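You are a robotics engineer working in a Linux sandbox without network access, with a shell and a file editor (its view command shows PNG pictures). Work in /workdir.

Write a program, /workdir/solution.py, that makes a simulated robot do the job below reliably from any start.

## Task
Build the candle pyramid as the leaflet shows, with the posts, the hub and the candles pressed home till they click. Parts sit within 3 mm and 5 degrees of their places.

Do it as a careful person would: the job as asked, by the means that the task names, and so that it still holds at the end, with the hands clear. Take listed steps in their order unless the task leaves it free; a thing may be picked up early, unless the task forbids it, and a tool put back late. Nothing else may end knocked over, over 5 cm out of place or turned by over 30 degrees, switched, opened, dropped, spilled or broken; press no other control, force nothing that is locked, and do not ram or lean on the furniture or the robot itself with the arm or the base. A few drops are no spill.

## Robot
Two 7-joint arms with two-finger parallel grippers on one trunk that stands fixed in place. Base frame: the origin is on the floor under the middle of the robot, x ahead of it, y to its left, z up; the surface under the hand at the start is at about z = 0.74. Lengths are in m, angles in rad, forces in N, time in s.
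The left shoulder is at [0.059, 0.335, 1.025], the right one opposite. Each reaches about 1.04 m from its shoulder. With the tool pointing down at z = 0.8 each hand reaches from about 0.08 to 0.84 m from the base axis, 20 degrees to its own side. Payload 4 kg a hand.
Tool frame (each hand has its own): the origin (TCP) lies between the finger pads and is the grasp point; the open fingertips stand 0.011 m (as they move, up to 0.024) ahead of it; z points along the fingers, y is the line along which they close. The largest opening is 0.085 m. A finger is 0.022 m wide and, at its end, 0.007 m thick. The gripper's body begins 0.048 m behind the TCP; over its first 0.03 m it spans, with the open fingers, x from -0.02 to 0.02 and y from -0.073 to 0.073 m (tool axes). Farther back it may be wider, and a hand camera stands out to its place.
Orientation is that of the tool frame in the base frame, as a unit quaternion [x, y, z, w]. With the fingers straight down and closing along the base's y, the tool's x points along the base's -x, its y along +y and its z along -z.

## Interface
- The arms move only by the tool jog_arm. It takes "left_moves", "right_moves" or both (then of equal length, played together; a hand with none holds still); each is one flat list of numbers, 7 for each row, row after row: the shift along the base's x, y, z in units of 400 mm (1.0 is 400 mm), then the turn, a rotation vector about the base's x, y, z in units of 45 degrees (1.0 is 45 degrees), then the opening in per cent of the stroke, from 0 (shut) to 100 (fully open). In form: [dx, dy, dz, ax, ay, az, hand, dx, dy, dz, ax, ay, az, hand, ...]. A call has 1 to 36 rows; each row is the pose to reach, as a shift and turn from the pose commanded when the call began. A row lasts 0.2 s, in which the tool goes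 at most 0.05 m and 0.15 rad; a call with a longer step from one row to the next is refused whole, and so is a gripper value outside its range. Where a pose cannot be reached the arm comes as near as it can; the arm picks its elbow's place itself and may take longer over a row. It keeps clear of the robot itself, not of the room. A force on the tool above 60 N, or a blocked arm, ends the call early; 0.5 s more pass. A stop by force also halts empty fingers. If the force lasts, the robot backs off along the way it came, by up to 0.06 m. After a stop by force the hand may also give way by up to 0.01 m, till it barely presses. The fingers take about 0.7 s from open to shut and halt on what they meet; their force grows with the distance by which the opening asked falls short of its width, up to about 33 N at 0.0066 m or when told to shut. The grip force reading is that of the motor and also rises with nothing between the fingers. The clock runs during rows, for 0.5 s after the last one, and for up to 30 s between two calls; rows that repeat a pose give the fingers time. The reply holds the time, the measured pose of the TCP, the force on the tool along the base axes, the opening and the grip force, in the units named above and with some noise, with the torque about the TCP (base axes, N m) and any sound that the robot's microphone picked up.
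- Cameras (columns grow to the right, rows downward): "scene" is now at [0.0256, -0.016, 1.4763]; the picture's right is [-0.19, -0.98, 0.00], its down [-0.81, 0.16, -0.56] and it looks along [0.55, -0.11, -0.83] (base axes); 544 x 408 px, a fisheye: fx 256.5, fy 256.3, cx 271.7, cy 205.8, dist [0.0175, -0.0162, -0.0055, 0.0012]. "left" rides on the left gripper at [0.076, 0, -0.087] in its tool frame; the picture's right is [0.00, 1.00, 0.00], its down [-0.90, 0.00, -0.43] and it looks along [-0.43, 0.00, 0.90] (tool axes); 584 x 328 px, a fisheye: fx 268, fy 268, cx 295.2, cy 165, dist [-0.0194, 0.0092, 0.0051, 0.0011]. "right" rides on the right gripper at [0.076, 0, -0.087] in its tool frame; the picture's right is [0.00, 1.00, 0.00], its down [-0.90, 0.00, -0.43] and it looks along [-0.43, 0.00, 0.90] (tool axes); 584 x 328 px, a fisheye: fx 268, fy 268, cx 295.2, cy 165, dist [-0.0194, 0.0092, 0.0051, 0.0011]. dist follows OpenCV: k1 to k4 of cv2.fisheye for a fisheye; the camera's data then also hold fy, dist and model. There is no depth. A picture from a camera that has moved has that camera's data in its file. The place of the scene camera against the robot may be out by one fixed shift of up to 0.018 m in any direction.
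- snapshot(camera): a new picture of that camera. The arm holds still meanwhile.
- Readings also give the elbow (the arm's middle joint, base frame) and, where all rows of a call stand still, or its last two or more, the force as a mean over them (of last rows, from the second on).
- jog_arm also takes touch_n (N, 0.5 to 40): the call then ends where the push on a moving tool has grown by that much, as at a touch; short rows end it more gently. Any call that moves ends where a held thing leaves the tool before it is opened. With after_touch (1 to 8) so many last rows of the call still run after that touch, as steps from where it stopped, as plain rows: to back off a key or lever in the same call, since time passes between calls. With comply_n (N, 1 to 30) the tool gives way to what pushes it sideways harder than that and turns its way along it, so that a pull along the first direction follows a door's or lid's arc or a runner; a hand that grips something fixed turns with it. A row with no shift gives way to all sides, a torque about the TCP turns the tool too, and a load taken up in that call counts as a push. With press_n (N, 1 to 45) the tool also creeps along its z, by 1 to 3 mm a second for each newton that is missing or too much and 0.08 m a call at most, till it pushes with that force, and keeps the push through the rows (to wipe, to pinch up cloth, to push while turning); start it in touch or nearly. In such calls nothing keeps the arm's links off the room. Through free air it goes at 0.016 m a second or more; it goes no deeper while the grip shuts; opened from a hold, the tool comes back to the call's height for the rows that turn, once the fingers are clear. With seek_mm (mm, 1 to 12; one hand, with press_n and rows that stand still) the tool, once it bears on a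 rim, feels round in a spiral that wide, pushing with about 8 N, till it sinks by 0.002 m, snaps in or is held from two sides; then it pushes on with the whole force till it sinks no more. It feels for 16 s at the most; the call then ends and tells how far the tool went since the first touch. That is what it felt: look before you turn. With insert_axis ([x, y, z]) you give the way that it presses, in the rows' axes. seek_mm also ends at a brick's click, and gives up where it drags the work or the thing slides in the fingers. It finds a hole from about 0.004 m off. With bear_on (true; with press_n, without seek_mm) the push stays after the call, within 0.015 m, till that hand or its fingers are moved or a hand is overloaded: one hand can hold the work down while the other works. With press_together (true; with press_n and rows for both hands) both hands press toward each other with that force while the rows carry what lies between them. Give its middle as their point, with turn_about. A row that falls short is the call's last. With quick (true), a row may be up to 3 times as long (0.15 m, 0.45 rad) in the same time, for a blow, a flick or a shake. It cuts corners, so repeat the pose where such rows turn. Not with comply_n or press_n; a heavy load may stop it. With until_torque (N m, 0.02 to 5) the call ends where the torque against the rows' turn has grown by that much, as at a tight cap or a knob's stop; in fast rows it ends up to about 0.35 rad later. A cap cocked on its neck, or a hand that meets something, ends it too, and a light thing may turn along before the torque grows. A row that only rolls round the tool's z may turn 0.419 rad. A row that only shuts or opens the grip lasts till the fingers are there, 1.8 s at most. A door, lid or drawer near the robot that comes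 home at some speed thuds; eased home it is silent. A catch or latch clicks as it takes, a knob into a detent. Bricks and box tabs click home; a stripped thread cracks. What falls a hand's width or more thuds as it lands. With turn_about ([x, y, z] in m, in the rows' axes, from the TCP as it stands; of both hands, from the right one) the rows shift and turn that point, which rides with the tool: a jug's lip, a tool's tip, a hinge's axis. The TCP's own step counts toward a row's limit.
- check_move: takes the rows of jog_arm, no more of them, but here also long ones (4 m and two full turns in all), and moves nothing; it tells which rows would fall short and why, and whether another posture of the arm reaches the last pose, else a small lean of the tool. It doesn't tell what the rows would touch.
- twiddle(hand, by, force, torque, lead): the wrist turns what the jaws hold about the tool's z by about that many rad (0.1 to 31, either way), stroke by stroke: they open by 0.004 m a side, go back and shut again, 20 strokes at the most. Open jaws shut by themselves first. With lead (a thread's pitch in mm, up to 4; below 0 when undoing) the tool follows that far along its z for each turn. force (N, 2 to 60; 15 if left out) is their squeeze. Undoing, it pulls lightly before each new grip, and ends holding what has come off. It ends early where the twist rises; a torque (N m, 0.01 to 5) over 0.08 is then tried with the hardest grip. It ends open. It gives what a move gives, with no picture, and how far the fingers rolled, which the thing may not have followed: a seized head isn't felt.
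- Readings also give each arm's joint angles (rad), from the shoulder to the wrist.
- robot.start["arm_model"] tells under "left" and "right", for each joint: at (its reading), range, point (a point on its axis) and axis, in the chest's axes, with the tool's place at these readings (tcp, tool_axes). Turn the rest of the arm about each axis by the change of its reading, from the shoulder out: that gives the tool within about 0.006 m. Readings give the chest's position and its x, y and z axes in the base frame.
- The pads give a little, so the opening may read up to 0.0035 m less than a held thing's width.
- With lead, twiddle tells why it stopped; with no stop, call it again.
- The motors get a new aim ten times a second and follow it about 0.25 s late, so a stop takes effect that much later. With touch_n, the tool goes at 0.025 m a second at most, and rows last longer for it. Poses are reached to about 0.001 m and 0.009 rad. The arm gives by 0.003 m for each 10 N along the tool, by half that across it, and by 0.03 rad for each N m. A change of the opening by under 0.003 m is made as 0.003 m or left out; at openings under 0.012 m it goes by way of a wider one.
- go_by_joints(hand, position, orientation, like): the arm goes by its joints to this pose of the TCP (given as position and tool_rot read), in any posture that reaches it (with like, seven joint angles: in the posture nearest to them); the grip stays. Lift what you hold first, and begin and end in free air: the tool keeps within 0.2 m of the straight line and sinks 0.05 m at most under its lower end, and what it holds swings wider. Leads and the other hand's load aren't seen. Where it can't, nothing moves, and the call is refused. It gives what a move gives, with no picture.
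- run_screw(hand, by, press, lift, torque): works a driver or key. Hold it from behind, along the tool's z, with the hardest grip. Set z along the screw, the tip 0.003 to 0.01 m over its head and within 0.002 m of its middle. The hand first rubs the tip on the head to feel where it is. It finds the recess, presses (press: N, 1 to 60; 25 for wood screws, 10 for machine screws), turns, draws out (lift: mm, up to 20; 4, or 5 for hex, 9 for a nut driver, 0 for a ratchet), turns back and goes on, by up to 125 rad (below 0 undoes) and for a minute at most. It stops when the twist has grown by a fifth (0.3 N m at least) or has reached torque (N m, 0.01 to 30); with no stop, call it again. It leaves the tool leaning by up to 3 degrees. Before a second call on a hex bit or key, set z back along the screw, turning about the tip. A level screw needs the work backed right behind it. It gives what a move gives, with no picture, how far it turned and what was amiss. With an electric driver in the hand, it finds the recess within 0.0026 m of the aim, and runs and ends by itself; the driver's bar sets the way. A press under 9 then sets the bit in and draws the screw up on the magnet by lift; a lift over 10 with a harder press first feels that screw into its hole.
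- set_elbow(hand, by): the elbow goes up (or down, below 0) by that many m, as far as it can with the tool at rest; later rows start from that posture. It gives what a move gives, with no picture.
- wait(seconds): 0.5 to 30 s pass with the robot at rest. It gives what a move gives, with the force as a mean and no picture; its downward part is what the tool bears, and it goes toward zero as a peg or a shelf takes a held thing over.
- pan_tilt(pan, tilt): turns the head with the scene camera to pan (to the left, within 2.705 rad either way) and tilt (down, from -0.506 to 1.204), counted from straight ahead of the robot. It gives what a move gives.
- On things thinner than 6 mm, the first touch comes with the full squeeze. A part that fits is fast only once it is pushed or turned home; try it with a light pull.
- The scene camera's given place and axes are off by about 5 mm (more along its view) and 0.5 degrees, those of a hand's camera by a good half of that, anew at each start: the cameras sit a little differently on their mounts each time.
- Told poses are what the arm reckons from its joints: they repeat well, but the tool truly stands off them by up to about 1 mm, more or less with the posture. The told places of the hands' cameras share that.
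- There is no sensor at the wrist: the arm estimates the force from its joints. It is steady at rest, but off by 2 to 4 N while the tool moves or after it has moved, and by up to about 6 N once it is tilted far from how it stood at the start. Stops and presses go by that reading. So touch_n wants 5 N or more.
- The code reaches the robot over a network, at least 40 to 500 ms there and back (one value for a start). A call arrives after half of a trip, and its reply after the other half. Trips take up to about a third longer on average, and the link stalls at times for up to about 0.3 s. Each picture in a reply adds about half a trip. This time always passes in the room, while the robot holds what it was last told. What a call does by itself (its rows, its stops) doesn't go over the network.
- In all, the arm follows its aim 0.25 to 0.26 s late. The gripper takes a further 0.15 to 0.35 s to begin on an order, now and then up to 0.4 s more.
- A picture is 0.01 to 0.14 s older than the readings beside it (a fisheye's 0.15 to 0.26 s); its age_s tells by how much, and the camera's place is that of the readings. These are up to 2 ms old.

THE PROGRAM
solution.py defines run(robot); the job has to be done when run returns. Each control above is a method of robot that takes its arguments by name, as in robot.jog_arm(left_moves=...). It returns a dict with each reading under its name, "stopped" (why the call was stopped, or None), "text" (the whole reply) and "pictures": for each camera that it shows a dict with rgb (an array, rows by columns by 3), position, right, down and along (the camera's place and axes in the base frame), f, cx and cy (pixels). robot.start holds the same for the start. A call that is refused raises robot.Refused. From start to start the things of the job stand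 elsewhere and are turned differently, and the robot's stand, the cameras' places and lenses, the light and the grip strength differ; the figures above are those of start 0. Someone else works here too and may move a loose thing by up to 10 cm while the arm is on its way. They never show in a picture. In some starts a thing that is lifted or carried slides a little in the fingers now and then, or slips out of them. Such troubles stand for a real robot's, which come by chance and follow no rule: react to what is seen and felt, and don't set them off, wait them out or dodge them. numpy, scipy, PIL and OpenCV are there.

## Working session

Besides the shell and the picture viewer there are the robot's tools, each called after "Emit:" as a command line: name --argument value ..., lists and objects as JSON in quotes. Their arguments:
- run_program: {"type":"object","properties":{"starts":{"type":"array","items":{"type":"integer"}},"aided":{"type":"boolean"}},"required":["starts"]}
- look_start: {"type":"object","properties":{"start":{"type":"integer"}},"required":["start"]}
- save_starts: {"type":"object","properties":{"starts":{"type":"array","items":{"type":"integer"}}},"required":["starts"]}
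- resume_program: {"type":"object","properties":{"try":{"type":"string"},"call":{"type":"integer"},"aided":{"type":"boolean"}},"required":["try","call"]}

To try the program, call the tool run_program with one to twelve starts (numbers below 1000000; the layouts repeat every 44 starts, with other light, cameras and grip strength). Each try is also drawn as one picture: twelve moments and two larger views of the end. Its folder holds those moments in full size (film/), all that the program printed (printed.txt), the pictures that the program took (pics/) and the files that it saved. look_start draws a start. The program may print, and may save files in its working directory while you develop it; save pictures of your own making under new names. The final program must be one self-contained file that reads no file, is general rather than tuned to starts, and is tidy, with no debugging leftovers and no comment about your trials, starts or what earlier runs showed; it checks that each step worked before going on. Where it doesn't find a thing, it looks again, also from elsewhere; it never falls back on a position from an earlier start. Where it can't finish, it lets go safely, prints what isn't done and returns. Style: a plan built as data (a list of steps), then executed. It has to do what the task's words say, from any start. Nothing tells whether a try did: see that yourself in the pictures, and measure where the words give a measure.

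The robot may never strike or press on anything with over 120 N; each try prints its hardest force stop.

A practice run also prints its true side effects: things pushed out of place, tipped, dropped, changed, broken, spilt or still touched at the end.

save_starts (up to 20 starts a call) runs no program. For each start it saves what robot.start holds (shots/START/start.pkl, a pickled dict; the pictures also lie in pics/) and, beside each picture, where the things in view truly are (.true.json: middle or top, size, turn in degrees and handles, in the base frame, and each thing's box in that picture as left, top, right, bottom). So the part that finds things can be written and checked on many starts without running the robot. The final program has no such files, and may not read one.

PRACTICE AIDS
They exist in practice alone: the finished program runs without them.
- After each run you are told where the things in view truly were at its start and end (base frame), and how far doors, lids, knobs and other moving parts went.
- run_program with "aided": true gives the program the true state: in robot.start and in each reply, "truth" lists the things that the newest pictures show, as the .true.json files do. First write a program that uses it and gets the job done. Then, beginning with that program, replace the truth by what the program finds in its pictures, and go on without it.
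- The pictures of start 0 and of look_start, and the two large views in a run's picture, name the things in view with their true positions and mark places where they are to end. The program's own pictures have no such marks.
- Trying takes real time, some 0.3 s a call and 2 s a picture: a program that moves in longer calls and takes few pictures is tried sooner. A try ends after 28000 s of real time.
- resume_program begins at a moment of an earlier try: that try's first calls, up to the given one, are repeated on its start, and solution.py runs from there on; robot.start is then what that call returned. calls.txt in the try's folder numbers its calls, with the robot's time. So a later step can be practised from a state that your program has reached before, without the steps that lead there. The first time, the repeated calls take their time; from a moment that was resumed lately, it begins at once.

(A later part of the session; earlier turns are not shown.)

```bash
cd /workdir/dev && cat src/30_view.py src/40_fit.py src/50_hand.py
```

```text
# ---------------------------------------------------------------- pictures

class View:
    """One picture of a fisheye camera, with the hand that took it and what that carried in front of it."""

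    def __init__(self, picture, hand, carried):
        axes = np.column_stack([picture["right"], picture["down"], picture["along"]])
        self.told = frame(picture["position"], Rotation.from_matrix(axes).as_rotvec())
        self.hand, self.carried = hand, carried
        self.focal = np.array([picture["f"], picture["fy"]])
        self.centre = np.array([picture["cx"], picture["cy"]])
        self.dist = np.array(picture["dist"])
        self.rgb = cv2.GaussianBlur(picture["rgb"].astype(np.float32), (0, 0), 0.6)
        self.size = np.array(self.rgb.shape[1::-1])
        self.colours = colour_chances(self.rgb)

    @property
    def pose(self):
        return self.told @ self.hand.mount_error

    def project(self, points):
        local = carry(inverse(self.pose), points)
        radius = np.hypot(local[..., 0], local[..., 1]) + 1e-12
        angle = np.minimum(np.arctan2(radius, local[..., 2]), 1.4)
        bent = angle * np.polyval([*self.dist[::-1], 1], angle * angle)
        return local[..., :2] * (bent / radius)[..., None] * self.focal + self.centre

    def covers(self, pixels, margin=3):
        inside = ((pixels > margin) & (pixels < self.size - 1 - margin)).all(-1)
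        return inside & (norm((pixels - self.centre) / self.focal) < 1.02)

    def silhouette(self, body):
        """The pixels that a body takes up, with a small margin."""
        flat = (np.indices(self.size[::-1] // 2)[::-1].transpose(1, 2, 0) * 2 + 0.5 - self.centre) / self.focal
        angles = np.linspace(0, 1.4, 50)
        angle = np.interp(norm(flat), angles * np.polyval([*self.dist[::-1], 1], angles ** 2), angles)
        camera = inverse(body.pose) @ self.pose
        far = carry(camera, 2 * np.dstack([unit(flat) * np.sin(angle)[..., None], np.cos(angle)]))
        mask = body.shape.may_hide(far, camera[:3, 3])
        mask[mask] = body.shape.hides(far[mask], camera[:3, 3])
        return cv2.dilate(mask.repeat(2, 0).repeat(2, 1).astype(np.uint8), np.ones((3, 3))) > 0

    @staticmethod
    def sample(image, pixels):
        grid = pixels.astype(np.float32).reshape(-1, pixels.shape[-2], 2)
        values = cv2.remap(image, grid, None, cv2.INTER_LINEAR, borderMode=cv2.BORDER_REPLICATE)
        return values.reshape(pixels.shape[:-1] + image.shape[2:])

    def chance(self, colour, pixels):
        return self.sample(self.colours[colour], pixels) / np.float32(255)


# ---------------------------------------------------------------- fitting outlines to pictures

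class Body:
    """A thing with a shape and a pose; it may ride on a hand or on another body."""

    def __init__(self, name, shape, pose, slack=TUMBLED):
        self.name, self.shape, self.slack = name, shape, slack
        self.carrier, self.local = None, pose
        self.support = 0.0      # the share of its outline that the last fit found
        self.contrast = 0.0     # how well that outline parts its colour from other colours
        self.seen = 0           # how many points of its outline were in sight
        self.lost = False       # it has moved and has to be found again
        self.witnesses = []     # the hands that have measured it from near by, as it lies now
        self.clicked = False

    @property
    def pose(self):
        return self.local if self.carrier is None else self.carrier.pose @ self.local

    @pose.setter
    def pose(self, pose):
        self.local = pose if self.carrier is None else inverse(self.carrier.pose) @ pose

    def ride_on(self, carrier):
        pose, self.carrier = self.pose, carrier
        self.pose = pose

    def rides_on(self, other):
        return self.carrier is other or (isinstance(self.carrier, Body) and self.carrier.rides_on(other))

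    @property
    def middle(self):
        return carry(self.pose, self.shape.middle)

    @property
    def merit(self):
        return self.support + self.contrast

    @property
    def evidence(self):
        """Ranks poses of one thing in the same views; an outline that shows more of the thing counts for more."""
        return self.seen * (self.merit - 0.6)

    def points(self):
        return carry(self.pose, self.shape.skin)


def in_sight(points, eye, bodies):
    """Which of the points none of the bodies hides from the eye."""
    keep = np.ones(len(points), bool)
    for body in bodies:
        back = inverse(body.pose)
        targets, source = carry(back, points[keep]), carry(back, eye)
        if body.shape.may_hide(targets, source).any():
            keep[keep] = ~body.shape.hides(targets, source)
    return keep


def visible_outline(body, view, others):
    """The outline of a body as far as a view shows it."""
    eye = view.pose[:3, 3]
    rows = body.shape.outline(carry(inverse(body.pose), eye))
    rotation = body.pose[:3, :3].T
    points, tangents, outs = carry(body.pose, rows[:, :3]), rows[:, 3:6] @ rotation, rows[:, 6:9] @ rotation
    pixels = view.project(points)
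    probes = points + rows[:, 11:14] @ rotation * 0.4 * MM
    keep = view.covers(pixels) & (norm(np.cross(tangents, unit(eye - points))) > 0.3)
    keep[keep] = in_sight(probes[keep], eye, [body, *view.carried] + [b for b in others if b is not body])
    points, pixels = points[keep], pixels[keep]
    along = view.project(points + tangents[keep] * 0.1 * MM) - pixels
    normals = unit(along[:, ::-1] * (1, -1))
    outward = view.project(points + outs[keep] * 0.1 * MM) - pixels
    normals *= np.where((outward * normals).sum(1) < 0, -1, 1)[:, None]
    return points, pixels, normals, rows[keep, 9].astype(int), rows[keep, 10] > 0


def edge_candidates(view, pixels, normals, colours, boundary, reach):
    """For each outline point the three likeliest edges along its normal: offsets, merits, colour steps."""
    offsets = np.arange(-reach - 2.5, reach + 2.6, 0.5)
    lines = pixels[:, None] + normals[:, None] * offsets[:, None]
    side = normals[:, None, ::-1] * (0.8, -0.8)
    rgb = (view.sample(view.rgb, lines + side) + view.sample(view.rgb, lines - side)) / 2
    step = norm(rgb[:, 6:-2] - rgb[:, 2:-6])
    light = rgb.sum(2)
    own = (1.5 - 1.7 * light / (light.max(1, keepdims=True) + 1)).clip(0, 1)
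    for colour in np.unique(colours[colours != HOLE]):
        own[colours == colour] = view.chance(colour, lines[colours == colour])
    inner, outer = own[:, :-8], own[:, 8:]
    match = np.where(boundary[:, None], inner * (1 - 0.7 * outer), 0.3 * inner * outer)
    merit = step / (step + 25) * (0.12 + 0.88 * match)
    left, middle, right = step[:, :-2], step[:, 1:-1], step[:, 2:]
    merit = np.where((middle > left) & (middle >= right) & (middle > 7), merit[:, 1:-1], 0)
    exact = offsets[5:-5] + 0.25 * (left - right) / np.minimum(left - 2 * middle + right, -1e-6)
    best = np.argsort(-merit, 1)[:, :3]
    return [np.take_along_axis(a, best, 1) for a in (exact, merit, (inner - outer)[:, 1:-1])]


def pixel_rates(view, points, pixels, normals):
    """How far outline points move along their normals in the picture as they move in space."""
    moved = view.project(points[:, None] + np.eye(3) * 0.1 * MM) - pixels[:, None]
    return (moved * normals[:, None]).sum(2) / (0.1 * MM)


def motion_rates(rates, points, about):
    """The same for a shift and a turn in the frame about."""
    axes = about[:3, :3]
    return np.hstack([rates @ axes, np.cross(points - about[:3, 3], rates) @ axes])


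def fit(freedoms, views, others=(), reaches=(8, 4, 2), mount=None):
    """Moves bodies till their outlines lie on the pictures' edges.

    freedoms maps each body to (a frame, six standard deviations of its shift
    and turn in that frame).  With mount (six deviations) the camera's place
    on the hand is fitted as well.
    """
    bodies = list(freedoms)
    scene = bodies + [b for b in others if b not in freedoms]
    starts = [b.pose for b in bodies]
    hand = views[0].hand
    mount_start = hand.mount_error
    scale = np.concatenate([freedoms[b][1] for b in bodies] + ([] if mount is None else [mount]))
    state = np.zeros(len(scale))
    for reach in reaches:
        blocks = []
        for i, body in enumerate(bodies):
            for view in views:
                points, pixels, normals, colours, boundary = visible_outline(body, view, scene)
                if len(points) < 3:
                    continue
                rates = pixel_rates(view, points, pixels, normals)
                rows = np.zeros((len(points), len(scale)))
                rows[:, 6 * i:6 * i + 6] = motion_rates(rates, points, freedoms[body][0])
                if mount is not None:
                    rows[:, -6:] = -motion_rates(rates, points, view.pose)
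                found = edge_candidates(view, pixels, normals, colours, boundary, reach)
                blocks.append((rows * scale, *found, boundary, np.full(len(points), i)))
        if not blocks:
            for body in bodies:
                body.support = body.contrast = body.seen = 0
            return
        rows, offsets, merits, steps, boundary, owner = (np.concatenate(c) for c in zip(*blocks))
        change = np.zeros(len(scale))
        for width in np.geomspace(max(reach / 2, 0.7), max(reach / 6, 0.5), 6):
            misses = offsets - (rows @ change)[:, None]
            likely = merits * np.exp(-0.5 * (misses / width) ** 2)
            total = likely.sum(1) + 1e-9
            weights = total / (total + 0.15) / max(width, 1.0) ** 2
            normal = rows.T @ (rows * weights[:, None]) + np.eye(len(scale))
            pull = rows.T @ (weights * (likely * misses).sum(1) / total) - state - change
            change += np.linalg.solve(normal, pull)
        state += change
        for i, body in enumerate(bodies):
            about, move = freedoms[body][0], (state * scale)[6 * i:6 * i + 6]
            body.pose = about @ frame(move[:3], move[3:]) @ inverse(about) @ starts[i]
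        if mount is not None:
            hand.mount_error = mount_start @ frame((state * scale)[-6:-3], (state * scale)[-3:])
    near = np.exp(-0.5 * ((offsets - (rows @ change)[:, None]) / 0.8) ** 2) * (merits > 0)
    for i, body in enumerate(bodies):
        mine = (owner == i) & boundary
        body.seen = int(mine.sum())
        body.support = near.max(1)[mine].sum() / max(body.seen, 1)
        body.contrast = (near * steps.clip(0)).max(1)[mine].sum() / max(body.seen, 1)


def freedom(about, shift, rise, tilt, turn):
    """How far a thing is free to move across and along a frame's z (mm), and to tilt and turn (degrees)."""
    return about, np.array([shift * MM, shift * MM, rise * MM, tilt * DEG, tilt * DEG, turn * DEG])


# ---------------------------------------------------------------- arms

UPPER_ARM, FOREARM, WRIST_TO_TCP, FULL_REACH = 0.42, 0.314, 0.3095, 0.72
SHOULDER = np.array([0.059, 0.335, 0])     # the left one, from the chest
CAMERA_IN_TOOL = frame((0.075, 0, -0.086), (-0.349, -0.349, 1.542))


def wrist_of(pose):
    return pose[:3, 3] - pose[:3, 2] * WRIST_TO_TCP


def line(start, end, step=0.04, turn_step=0.12, winding=0):
    """Poses from start to end; the tool's heading makes so many extra full turns on the way."""
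    def split(pose):
        tilt = np.cross(-UP, pose[:3, 2])
        tilt = unit(tilt) * np.arctan2(norm(tilt), -pose[2, 2])
        return tilt, heading(frame(rotvec=-tilt) @ pose @ spin(np.pi, 1))
    (tilt0, yaw0), (tilt1, yaw1) = split(start), split(end)
    shift, yaw = end[:3, 3] - start[:3, 3], wrap(yaw1 - yaw0) + 2 * np.pi * winding
    count = int(np.ceil(max(norm(shift) / step, (abs(yaw) + norm(tilt1 - tilt0)) / turn_step, 1)))
    return [frame(start[:3, 3] + shift * t, tilt0 + (tilt1 - tilt0) * t) @ tool_down(yaw0 + yaw * t)
            for t in np.arange(1, count + 1) / count]


class Hand:
    """One arm with its gripper and its camera."""

    def __init__(self, robot, side):
        self.robot, self.side = robot, side
        self.sign = 1 if side == "left" else -1
        self.shoulder = robot.start["chest position"] + SHOULDER * (1, self.sign, 1)
        self.home = placed(tool_down(self.sign * 60 * DEG), (0.36, self.sign * 0.56, 1.1))
        self.mount_error = np.eye(4)
        self.grip = FULL_OPENING
        self.load = None
        self.clicks = 0
        self.stuck = False      # a joint has come to its end
        self.read(robot.start)

    def read(self, reply):
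        def mine(name):
            return np.array(reply[f"{self.side}_{name}"])
        self.pose = frame(mine("position"), Rotation.from_quat(mine("tool_rot")).as_rotvec())
        self.opening, self.force = float(mine("opening")), mine("ft_force")
        self.joints, self.elbow = mine("joint angles"), mine("elbow")
        self.roll = np.pi - self.sign * self.joints[6]
        heard = reply["text"].partition("heard")[2]
        self.clicks += "snap" in heard or "click" in heard
        return reply

    def fingers(self):
        return Body("fingers", finger_shape(round(self.opening / MM)), self.pose)

    def limbs(self):
        wrist = wrist_of(self.pose)
        toward = Rotation.align_vectors([self.elbow - wrist], [UP])[0].as_rotvec()
        return [self.fingers(), Body("wrist", wrist_shape(), self.pose), Body("arm", forearm_shape(), frame(wrist, toward))]

    def imagined(self, pose, opening, load=None):
        """This hand as it would be at another pose."""
        ghost = copy.copy(self)
        ghost.pose, ghost.roll, ghost.load = pose, self.posture(pose)[3], load
        ghost.grip = ghost.opening = opening
        return ghost

    def rows(self, poses):
        return [float(number) for pose in poses
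                for number in (*(pose[:3, 3] - self.pose[:3, 3]) / 0.4, *turn_between(self.pose, pose) / (45 * DEG),
                               np.clip(100 * self.grip / FULL_OPENING, 0, 100))]

    def call(self, control, **arguments):
        try:
            return self.read(control(**arguments))
        except self.robot.Refused as refusal:
            raise Trouble(f"the {self.side} arm refused: {refusal}") from None

    def play(self, poses, **options):
        reply = self.call(self.robot.jog_arm, **{f"{self.side}_moves": self.rows(poses)}, **options)
        dev_move(self, poses, options, reply)  #DEV
        return reply

    def follow(self, poses, **options):
        """Goes through the poses and comes to rest at the last."""
        poses = list(poses) + [poses[-1]] * 2
        while poses:
            some, poses = poses[:24], poses[24:]
            stopped = self.play(some, **options)["stopped"]
            distance, angle = gap(self.pose, some[-1])
            if stopped or distance > 6 * MM or angle > 2.5 * DEG:
                self.stuck = not stopped
                raise Trouble(f"the {self.side} hand did not get there ({stopped or 'out of reach'})")

    def glide(self, pose, step=0.02, **options):
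        self.follow(line(self.pose, pose, step), **options)

        self.grip = opening
        self.play([self.pose] * 2)

    def straighten(self):
        """Rises and goes home, into the posture that the reach is reckoned for."""
        self.play(line(self.pose, placed(self.pose, (*self.pose[:2, 3], 1.13)), 0.03))
        like = [-0.64, 0.2, 0, 1.4, 0, 1.5, self.sign * (np.pi - self.posture(self.home)[3])]
        self.call(self.robot.go_by_joints, hand=self.side, position=(self.home[:3, 3] + UP * 0.03).tolist(),
                  orientation=Rotation.from_matrix(self.home[:3, :3]).as_quat().tolist(), like=like)

    def raise_elbow(self):
        sag = self.posture(self.pose)[1][2] - self.elbow[2]
        if sag > 0.02:
            self.call(self.robot.set_elbow, hand=self.side, by=float(sag))
            note("elbow", sag, self.posture(self.pose)[1][2] - self.elbow[2])  #DEV

    def look(self):
        reply = self.robot.snapshot(camera=self.side)
        DEV["truth"] = reply.get("truth")  #DEV
        picture = reply["pictures"][self.side]
        view = View(picture, self, [self.fingers()])
        dev_view(view, picture)  #DEV
        return view

    def posture(self, pose):
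        """With the elbow up: the arm's stretch, the elbow, the wrist's bend and its roll (0 to a full turn)."""
        wrist = wrist_of(pose)
        stretch, way = norm(wrist - self.shoulder), unit(wrist - self.shoulder)
        cosine = np.clip((UPPER_ARM ** 2 + stretch ** 2 - FOREARM ** 2) / (2 * UPPER_ARM * stretch), -1, 1)
        elbow = self.shoulder + UPPER_ARM * (cosine * way + np.sqrt(1 - cosine ** 2) * unit(UP - way * way[2]))
        x, y, z = unit(wrist - elbow) @ pose[:3, :3]
        return stretch, elbow, np.arccos(z), np.arctan2(-y, -x) % (2 * np.pi)

    def strain(self, pose):
        """How near a pose is to the arm's limits; 1 or more is out of reach."""
        stretch, _, bend, roll = self.posture(pose)
        ahead = wrist_of(pose)[0] - self.shoulder[0]
        margins = ((FULL_REACH - stretch) / 0.08, (stretch - 0.31) / 0.06, (ahead - 0.05) / 0.1,
                   (1.98 - bend) / 0.25, (bend - 0.3) / 0.3, (min(roll, 2 * np.pi - roll) - 0.4) / 0.5)
        return max(1 - min(margins), 0)

    def effort(self, pose, *others):
        """A cost for working at a pose and at others close by."""
        strain = self.strain(pose) if pose[2, 2] < -0.25 else 1
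        strain = max(strain, *map(self.strain, others)) if strain < 1 else 1
        if strain >= 1:
            return np.inf
        return (4 * strain ** 2 + 0.5 * np.arccos(np.clip(-pose[2, 2], -1, 1)) + norm(pose[:2, 3] - self.shoulder[:2])
                + 0.1 * abs(self.posture(pose)[3] - np.pi))

    def reaches(self, pose):
        stretch, _, bend, _ = self.posture(pose)
        return 0.29 < stretch < FULL_REACH + 8 * MM and 0.22 < bend < 2.02

    def can_follow(self, poses):
        """Whether the arm reaches the poses without winding its wrist to the stop."""
        rolls = np.unwrap([self.roll] + [self.posture(pose)[3] for pose in [self.pose] + poses])[1:]
        wound = np.abs(rolls - np.pi)
        return wound.max() < max(np.pi - 0.3, wound[0] + 0.05) and wound[-1] < np.pi and all(map(self.reaches, poses))
```

```bash
cd /workdir/dev && cat src/60_room.py src/65_find.py src/70_scene.py
```

```text
# ---------------------------------------------------------------- keeping clear

@lru_cache(maxsize=None)
def hand_hull(opening_mm):
    """The planes of the hand's blocks, ten to a block and the two pads first, and its corners."""
    fingers, wrist = finger_shape(opening_mm), wrist_shape()
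    blocks = fingers.blocks[0:4:2] + fingers.blocks[1:4:2] + fingers.blocks[4:] + wrist.blocks
    planes = np.vstack([np.resize(planes, (10, 4)) for planes in blocks]) * (1, 1, 1, -1)
    return planes.astype(np.float32), np.vstack([fingers.corners, wrist.corners])


class Room:
    """The things that a hand has to keep clear of."""

    def __init__(self, bodies, floor):
        points = np.vstack([body.points() for body in bodies])
        self.columns = np.ascontiguousarray(level(points, 1).T, np.float32)
        self.tree = cKDTree(points)
        self.floor = floor

    def clearance(self, pose, opening):
        """The room left at the finger pads, at the rest of the hand, and above the table."""
        planes, corners = hand_hull(round(opening / MM))
        local = inverse(pose).astype(np.float32) @ self.columns
        near = local[:, (np.abs(local[0] - 0.01) < 0.115) & (np.abs(local[1]) < 0.1) & (local[2] < 0.05) & (local[2] > -0.39)]
        gaps = (planes @ near).reshape(len(planes) // 10, 10, -1).max(1).min(1, initial=0.05)
        return gaps[:2].min(), gaps[2:].min(), (corners @ pose[2, :3]).min() + pose[2, 3] - self.floor

    def crowding(self, pose, opening):
        """A cost for how tightly the hand stands at its work."""
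        pads, rest, table = self.clearance(pose, opening)
        if pads < 1 * MM or rest < 4 * MM or table < 0.5 * MM:
            return np.inf
        return 2 * max(1 - pads / (6 * MM), 0) ** 2 + 3 * max(1 - rest / (25 * MM), 0) ** 2

    def worst(self, poses, opening):
        cost = 0
        for pose in poses:
            cost = max(cost, self.crowding(pose, opening)) if np.isfinite(cost) else cost
        return cost

    def leeway(self, hand, pose):
        """The least room left around a hand and its load."""
        least = min(self.clearance(pose, hand.grip if hand.load is None else hand.opening))
        if hand.load is None:
            return least
        points = carry(pose @ hand.load.local, hand.load.shape.skin[::2])
        nearest = self.tree.query(points, distance_upper_bound=0.05)[0].min() - 2 * MM
        return min(least, nearest, points[:, 2].min() - self.floor)

    def route(self, hand, goal):
        """Poses that take a hand to a goal, over and around what stands in the way; None if there are none."""
        start = hand.pose
        ends = [(end, self.leeway(hand, end) - 2 * MM) for end in (start, goal)]

        def is_clear(poses):
            for pose in poses[2::3] + poses[1::3] + poses[::3]:
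                allowed = [room + 0.1 * norm(pose[:2, 3] - end[:2, 3]) + 0.005 * gap(pose, end)[1] for end, room in ends]
                if self.leeway(hand, pose) < min(0.022, *allowed):
                    return False
            return True

        def exits(end):
            inward, tilt = unit((hand.shoulder - end[:3, 3]) * (1, 1, 0)), np.cross(-UP, end[:3, 2])
            across = np.cross(UP, inward)
            shifts = [0 * UP, -unit(end[:3, 2] * (1, 1, 0)) * 0.06, inward * 0.07, inward * 0.17]
            tilts = [0 * UP, -0.7 * tilt]
            if hand.posture(end)[0] > FULL_REACH - 0.06:
                shifts += [across * 0.08, across * -0.08]
                tilts += [across * 0.2, across * 0.45]
            poses = [frame(end[:3, 3] + shift + UP * rise, tilt) @ placed(end, 0 * UP)
                     for rise, shift, tilt in product((0, 0.04, 0.09, 0.15, 0.22, 0.3), shifts, tilts)]
            return [pose for pose in poses if hand.reaches(pose) or gap(pose, end)[0] + gap(pose, end)[1] < MM]

        ups, overs = exits(start), exits(goal)
        can_leave = lru_cache(None)(lambda i: is_clear(line(start, ups[i], 0.012)))
        can_enter = lru_cache(None)(lambda j: is_clear(line(overs[j], goal, 0.012)))
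        lengths = [(norm(np.diff([p[:3, 3] for p in (start, up, over, goal)], axis=0)) @ (1, 1.3, 1), i, j)
                   for i, up in enumerate(ups) for j, over in enumerate(overs)]
        for _, i, j in sorted(lengths):
            if can_leave(i) and can_enter(j):
                up, over = ups[i], overs[j]
                for winding in (0, 1, -1):
                    way = line(start, up, 0.03) + [up] + line(up, over, winding=winding) + [over] + line(over, goal, 0.03)
                    if hand.can_follow(way):
                        if is_clear(line(up, over, 0.02, 0.1, winding)):
                            return way
                        break
        return None


# ---------------------------------------------------------------- finding things

CELL = 4 * MM
MAT_AREA = np.array([(0.16, -0.70), (1.22, 0.70)])


@lru_cache(maxsize=None)
def samples(shape):
    """Some points a little inside a shape, and their colours."""
    tones = np.unique(shape.tones)
    chosen = np.concatenate([mine[np.linspace(0, len(mine) - 1, 72 // len(tones)).astype(int)]
                             for mine in (np.flatnonzero(shape.tones == tone) for tone in tones)])
    near = cKDTree(shape.skin).query_ball_point(shape.skin[chosen], 0.014)
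    return np.array([shape.skin[some].mean(0) for some in near]), shape.tones[chosen]


class Floorplan:
    """What the views show at each place and height over the mat, apart from the things known."""

    def __init__(self, views, known=(), area=MAT_AREA):
        self.views, self.corner = views, area[0]
        self.blocks = np.ceil((area[1] - area[0]) / CELL / 4).astype(int)
        self.clear = [view.covers(np.indices(view.size).T) & ~np.any([view.silhouette(b) for b in view.carried], 0)
                      for view in views]
        self.taken = [np.zeros(view.colours.shape, bool) for view in views]
        self.layers, self.known = {}, []
        self.bare = self.layer(MAT, 0)[..., 0] > 0.5
        for body in known:
            self.explain(body)

    def explain(self, body):
        colours = range(8) if body.name == "leaflet" else np.unique(body.shape.tones)
        for view, taken in zip(self.views, self.taken):
            taken[colours] |= view.silhouette(body)
        self.known.append(body)
        self.layers = {}

    def place(self, cells):
        return self.corner + np.multiply(cells, CELL)

    def layer(self, colour, height):
        """For each cell, the shares of the views that speak for and against the colour being there."""
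        if (colour, height) not in self.layers:
            coarse = self.place(np.indices(self.blocks).transpose(1, 2, 0) * 4 + 1.5)
            points = np.dstack([coarse, np.full(self.blocks, TABLE_Z + height)])
            sums = 0
            for view, clear, taken in zip(self.views, self.clear, self.taken):
                chance, free = view.colours[colour], clear & ~taken[colour]
                picture = np.dstack([chance * free, ~chance * free, clear * np.uint8(255)])
                nearness = (0.3 / norm(points - UP * height - view.pose[:3, 3])) ** 2
                grid = cv2.resize(np.dstack([view.project(points), nearness]).astype(np.float32), None, fx=4, fy=4)
                sums = sums + cv2.remap(picture, grid[..., 0], grid[..., 1], cv2.INTER_LINEAR) * grid[..., 2:]
            self.layers[colour, height] = sums[..., :2] / (sums[..., 2:] + 30)
        return self.layers[colour, height]

    def table(self):
        """The corners of the mat, as far as the arms reach."""
        cells = np.argwhere(cv2.morphologyEx(self.bare.astype(np.uint8), cv2.MORPH_OPEN, np.ones((7, 7))))
        near = norm(np.abs(self.place(cells)) - SHOULDER[:2]) < 0.96
        return self.place(cv2.convexHull(cells[near])[:, 0])

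    def scores(self, shape, pose):
        """How well a shape in this attitude matches at each cell: its colours inside, others around."""
        points, tones = samples(shape)
        points = carry(pose, points)
        ways = polar(1.0, np.arange(16) * 22.5 * DEG)
        to_edge = (carry(pose, shape.skin)[:, :2] @ ways.T).max(0) - points[:, :2] @ ways.T + 6 * MM
        around = points[:, :2] + ways[to_edge.argmin(1)] * to_edge.min(1)[:, None]
        total = np.zeros(self.blocks * 4, np.float32)
        for point, outside, colour in zip(points, around, tones):
            spacing = 8 * MM if point[2] < 0.045 else 20 * MM
            layer = self.layer(colour, round(point[2] / spacing) * spacing)
            for place, (plus, minus) in ((point[:2], (1, 0.3)), (outside, (-1, 0))):
                here, there = zip(*[(slice(max(-k, 0), max(n - max(k, 0), 0)), slice(max(k, 0), max(n + min(k, 0), 0)))
                                    for k, n in zip(np.rint(place / CELL).astype(int), total.shape)])
                total[here] += plus * layer[there][..., 0] - minus * layer[there][..., 1]
        return total / len(points)

    def guesses(self, name, rests, table):
        """Bodies of a kind as they may lie on the table, the likeliest first."""
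        shape, found = KINDS[name].shape, []
        for way in rests:
            for yaw in way.yaws:
                pose = spin(yaw) @ way.pose
                scores = self.scores(shape, pose)
                peaks = np.argwhere((scores >= cv2.dilate(scores, np.ones((7, 7)))) & (scores > 0.01))
                found += [(scores[i, j], shifted(pose, (*self.place((i, j)), TABLE_Z)), way.slack) for i, j in peaks]
        found = [guess for guess in found if inset(table, carry(guess[1], shape.middle)) > -0.02]
        found.sort(key=lambda guess: -guess[0])
        return [Body(name, shape, pose, slack) for score, pose, slack in found if score > 0.25 * found[0][0]]

    def matches(self, guesses, count):
        """So many different ones of the guesses, fitted to the views, the best first."""
        tried = []
        for guess in guesses:
            near = max(0.012, 0.2 * guess.shape.radius)
            if len(tried) < count and not any(other.slack is guess.slack and norm(guess.middle - other.middle) < near
                                              and gap(guess.pose, other.pose)[1] < 25 * DEG for other in tried):
                tried.append(guess)
        bodies = [Body(guess.name, guess.shape, guess.pose, guess.slack) for guess in tried]
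        for body in bodies:
            settle(body, best_views(body, self.views), self.known)
        return sorted(bodies, key=lambda body: 0.1 * (body.slack is TUMBLED) - body.merit)

    def identify(self, name, rests, count, table, hints=()):
        """Up to so many things of a kind that are not known yet; they count as known from then on."""
        found = []
        for least in (0.85, 0.6):
            if len(found) < count:
                for body in self.matches([*hints, *self.guesses(name, rests, table)], (count + 6) * len(rests)):
                    rivals = [other for other in self.known if other.name == name]
                    if len(found) < count and body.merit > least and all(overlap(body, r) < 0.4 for r in rivals):
                        polish(body, best_views(body, self.views), self.known)
                        self.explain(body)
                        found.append(body)
        return found


def settle(body, views, others):
    """Fits a thing that lies about.  A pose in which it sinks into the mat or floats loses its contrast."""
    widest = 1.7 * body.slack[0] * MM * views[0].focal[0] / norm(body.middle - views[0].pose[:3, 3])
    reaches = [reach for reach in (20, 12, 8, 5) if reach < widest] + [3, 2]
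    fit({body: freedom(frame(body.middle), *body.slack, 8)}, views, others, reaches)
    points = body.points()
    height = points[:, 2].min() - TABLE_Z
    if height > 0:
        near = [other.points() for other in others if norm(other.middle - body.middle) < other.shape.radius + 0.1]
        height = min([height] + [cKDTree(some).query(points)[0].min() / 2 for some in near])
    body.contrast *= np.interp(abs(height), (4 * MM, 9 * MM), (1, 0))


def best_of(body, poses, refit):
    """Fits a body from each of some poses and leaves it in the best."""
    results = []
    for pose in poses:
        body.pose = pose
        refit()
        results.append(copy.copy(body))
    vars(body).update(vars(max(results, key=lambda result: result.evidence)))


def polish(body, views, others):
    """Fits a thing once more; one that may lean on something is also tried in other attitudes."""
    changes = [(0, 0, 0)]
    if body.slack is TUMBLED:
        changes += [(6, 0, 0), (6, 0, -12), (6, 0, 12), (0, 20, 0), (0, -20, 0)]
    if body.name == "vane":
        changes += [(5, 50, 0), (-3, -50, 0), (6, 15, -12), (6, 15, 12), (0, 180, 0)]
    middle = frame(body.shape.skin.mean(0))
    for _ in range(3):
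        before = body.merit
        poses = [shifted(body.pose @ middle @ frame(rotvec=(roll * DEG, pitch * DEG, 0)) @ inverse(middle), UP * z * MM)
                 for z, roll, pitch in changes]
        best_of(body, poses, lambda: settle(body, views, others))
        if abs(body.merit - before) < 0.03:
            break


def best_views(body, views, count=5):
    """The views that show a body whole and from near by."""
    points = carry(body.pose, samples(body.shape)[0][::4])

    def worth(view):
        eye = view.pose[:3, 3]
        shown = view.covers(view.project(points)) & in_sight(points, eye, view.carried)
        return shown.mean() ** 2 / norm(body.middle - eye)
    ranked = sorted(((worth(view), i) for i, view in enumerate(views)), reverse=True)
    return [views[i] for value, i in ranked[:count] if value >= 0.25 * ranked[0][0]]


def overlap(one, other):
    """The share of a body that lies in or close to another."""
    return (cKDTree(other.points() * (1, 1, 0.2)).query(one.points() * (1, 1, 0.2))[0] < 4 * MM).mean()


def inset(polygon, point):
    """How far inside a polygon a point lies."""
    return cv2.pointPolygonTest(polygon.astype(np.float32), (float(point[0]), float(point[1])), True)


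# ---------------------------------------------------------------- the workplace

OVER_ALL = 1.07     # at this height the hands pass over everything
# Where the left hand stands for pictures of the whole mat: x, y, yaw, pitch.  The right hand mirrors it.
SURVEY = [(0.40, 0.40, 35, 10), (0.58, 0.22, 30, 20), (0.56, 0.05, 90, 5), (0.56, 0.33, 90, 0),
          (0.60, 0.30, 180, -5), (0.42, 0.20, 180, 0), (0.56, 0.44, 270, 0), (0.56, 0.12, 270, 0)]
MOUNT_PLAY = np.array([3 * MM] * 3 + [0.3 * DEG] * 3)


def aimed_at(point, yaw, pitch, distance):
    """The tool pose whose camera looks at a point."""
    tool = tool_down(yaw, pitch)
    camera = tool @ CAMERA_IN_TOOL
    return placed(tool, point - camera[:3, 2] * distance - camera[:3, 3])


class Scene:
    """The two hands, and all that is known about the things on the mat."""

    def __init__(self, robot):
        self.hands = [Hand(robot, "left"), Hand(robot, "right")]
        self.bodies = []
        self.table = None
        self.floor = OVER_ALL - 0.05
        self.surveys = 0
        DEV["scene"] = self  #DEV

    def named(self, name):
        return [body for body in self.bodies if body.name == name]

    def without(self, *some):
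        return [body for body in self.bodies if body not in some]

    def other(self, hand):
        return self.hands[hand is self.hands[0]]

    def nearer(self, body):
        return min(self.hands, key=lambda hand: norm(body.middle - hand.shoulder))

    def room(self, hand):
        other = self.other(hand)
        return Room(self.without(hand.load) + (other.limbs() if other.load else other.limbs()[1:2]), self.floor)

    def travel(self, hand, pose):
        way = self.room(hand).route(hand, pose)
        if way is None:
            raise Trouble(f"there is no free way for the {hand.side} hand")
        hand.follow(way)

    def park(self, hand):
        if hand.stuck:
            self.unwind(hand)
        if gap(hand.pose, hand.home)[0] > 0.04:
            self.travel(hand, hand.home)

    def unwind(self, hand):
        """Brings an arm back to its usual posture."""
        with suppress(Trouble):
            self.travel(hand, placed(hand.pose, hand.home[:3, 3]))
        hand.stuck = False
        if hand.pose[2, 3] > OVER_ALL - 0.03:
            hand.straighten()

    def use(self, hand):
        """Clears the air over the table for one hand, unless the other holds something there."""
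        if self.other(hand).load is None:
            self.park(self.other(hand))
        if hand.load is None:
            if hand.stuck or abs(hand.joints[0]) > 2.2:
                self.unwind(hand)
            hand.raise_elbow()

    def pictures(self, hand, body, count, distance=0.2, point=None, earlier=()):
        """Views of a body from near by, from sides other than those of the earlier views."""
        self.use(hand)
        point, other = body.middle if point is None else point, self.other(hand)
        limbs = other.limbs() if other.load else []
        room, others = self.room(hand), self.without(body, hand.load) + limbs
        targets = carry(body.pose, samples(body.shape)[0][::3])
        poses = [(10 * extra + abs(pitch - 10) / 40, aimed_at(point, yaw * DEG, pitch * DEG, distance + extra))
                 for yaw, pitch, extra in product(range(0, 360, 20), range(-35, 41, 15), (0, 0.04, 0.1))]
        poses = [(cost + hand.strain(pose), pose) for cost, pose in poses
                 if hand.strain(pose) < 0.9 and hand.sign * (wrist_of(pose) - wrist_of(other.pose))[1] > 0.17]
        views = list(earlier)

        def toil(pose):
            alike = max([(pose @ CAMERA_IN_TOOL)[:3, 2] @ view.pose[:3, 2] for view in views], default=0)
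            return 10 * max(alike - 0.7, 0) + gap(hand.pose, pose)[0] + 0.2 * abs(hand.posture(pose)[3] - hand.roll)

        def hindrance(pose):
            if room.leeway(hand, pose) < 0.025:
                return np.inf
            return 3 * (1 - in_sight(targets, carry(pose, CAMERA_IN_TOOL[:3, 3]), others).mean())

        for _ in range(count):
            best = islice(ranked([(cost + toil(pose), pose) for cost, pose in poses], hindrance), 6)
            way = next(filter(None, (room.route(hand, pose) for _, pose in best)), None)
            if way is None:
                raise Trouble(f"the {hand.side} hand cannot get a view of the {body.name}")
            hand.follow(way)
            views.append(hand.look())
            views[-1].carried += limbs
        return views

    def survey(self):
        """Pictures of the whole mat from high above, from other places each time."""
        views = []
        shift = polar(0.03 * min(self.surveys, 1), 2.4 * self.surveys)
        self.surveys += 1
        for hand in self.hands:
            self.use(hand)
            hand.grip = FULL_OPENING
            for x, y, yaw, pitch in SURVEY:
                place = (x + shift[0], hand.sign * y + shift[1], OVER_ALL)
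                pose = placed(tool_down(hand.sign * yaw * DEG, pitch * DEG), place)
                way = self.room(hand).route(hand, pose)
                if way:
                    hand.follow(way)
                    views.append(hand.look())
        return views

    def calibrate(self, base, views, reaches):
        """Finds how each camera sits on its hand, from views of the base."""
        for hand in self.hands:
            mine = [view for view in views if view.hand is hand]
            fit({base: freedom(frame(base.pose[:3, 3]), 5, 0.01, 0.01, 5)}, mine, self.bodies, reaches, MOUNT_PLAY)
            note("mount", hand.side, diff(np.eye(4), hand.mount_error), show(base.pose), base.support)  #DEV

    def discover(self):
        """Finds the base, calibrates the cameras on it, and finds the things on the mat."""
        for hand in self.hands:
            hand.straighten()
        views = []
        for _ in range(3):
            views += self.survey()
            plan = Floorplan(views)
            self.table = plan.table()
            rough = plan.matches(plan.guesses("base", KINDS["base"].rests, self.table), 4)
            if rough:
                self.calibrate(rough[0], views, (10, 6, 3, 2))
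                self.locate(views, after_mishap=False)
                if all(len(self.named(name)) == kind.count for name, kind in KINDS.items() if kind.shape.radius > 0.07):
                    break
        if not self.named("base"):
            raise Trouble("the base is not to be seen")
        self.floor = TABLE_Z
        base = self.named("base")[0]
        for hand in self.hands[::-1]:
            views += self.pictures(hand, base, 4, 0.21)
        self.calibrate(base, views, (4, 2, 2))

    def locate(self, views, after_mishap):
        """Finds all that is not built into the pyramid."""
        built = [body for body in self.bodies if after_mishap and (body.carrier or body.name == "base")]
        plan = Floorplan(views, built)
        for name, kind in KINDS.items():
            count = kind.count - sum(body.name == name for body in built)
            hints = [body for body in self.named(name) if body not in built]
            found = plan.identify(name, kind.rests + (kind.falls if after_mishap else []), count, self.table, hints)
            if after_mishap or len(found) < count or min(b.merit for b in found) < 0.85: note("locate", name, count, [(round(float(b.merit), 2), round(lean(b.pose) / DEG)) for b in found])  #DEV
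        self.bodies = plan.known

    def search(self):
        """Looks over the whole mat again."""
        self.locate(self.survey(), after_mishap=True)

    def seek(self, body, hand, distance, radius):
        """Looks for a body within a radius of where it was.  Tells whether it is there."""
        kind, centre = KINDS[body.name], body.middle[:2]
        views = self.pictures(hand, body, 3, distance)
        others = [other for other in self.without(body) if not other.rides_on(body)]
        plan = Floorplan(views, others, centre + np.array([[-1], [1]]) * (radius + 2 * kind.shape.radius + 0.02))
        found = plan.identify(body.name, kind.rests + kind.falls, 1, centre + circle(radius + 0.02), [body])
        note("examine", body.name, *[(diff(body.pose, b.pose), round(lean(b.pose) / DEG), round(float(b.support), 2), round(float(b.contrast), 2)) for b in found])  #DEV
        if not found or found[0].support < 0.55 or found[0].merit < 0.8:
            return False
        body.pose, body.slack = found[0].pose, found[0].slack
        dev_state("examine " + body.name); dev_truth(body)  #DEV
        return True

    def examine(self, part, hand):
        """Measures a loose part from near by.  If it has gone, looks around there and then over the whole mat."""
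        part.witnesses = [hand] if part.lost else part.witnesses + [hand]
        if not self.seek(part, hand, 0.2, 0.04):
            part.witnesses = []
            if not self.seek(part, hand, 0.3, 0.16):
                self.bodies.remove(part)
                self.search()
            elif not part.lost:
                self.search()
        part.lost = False
```

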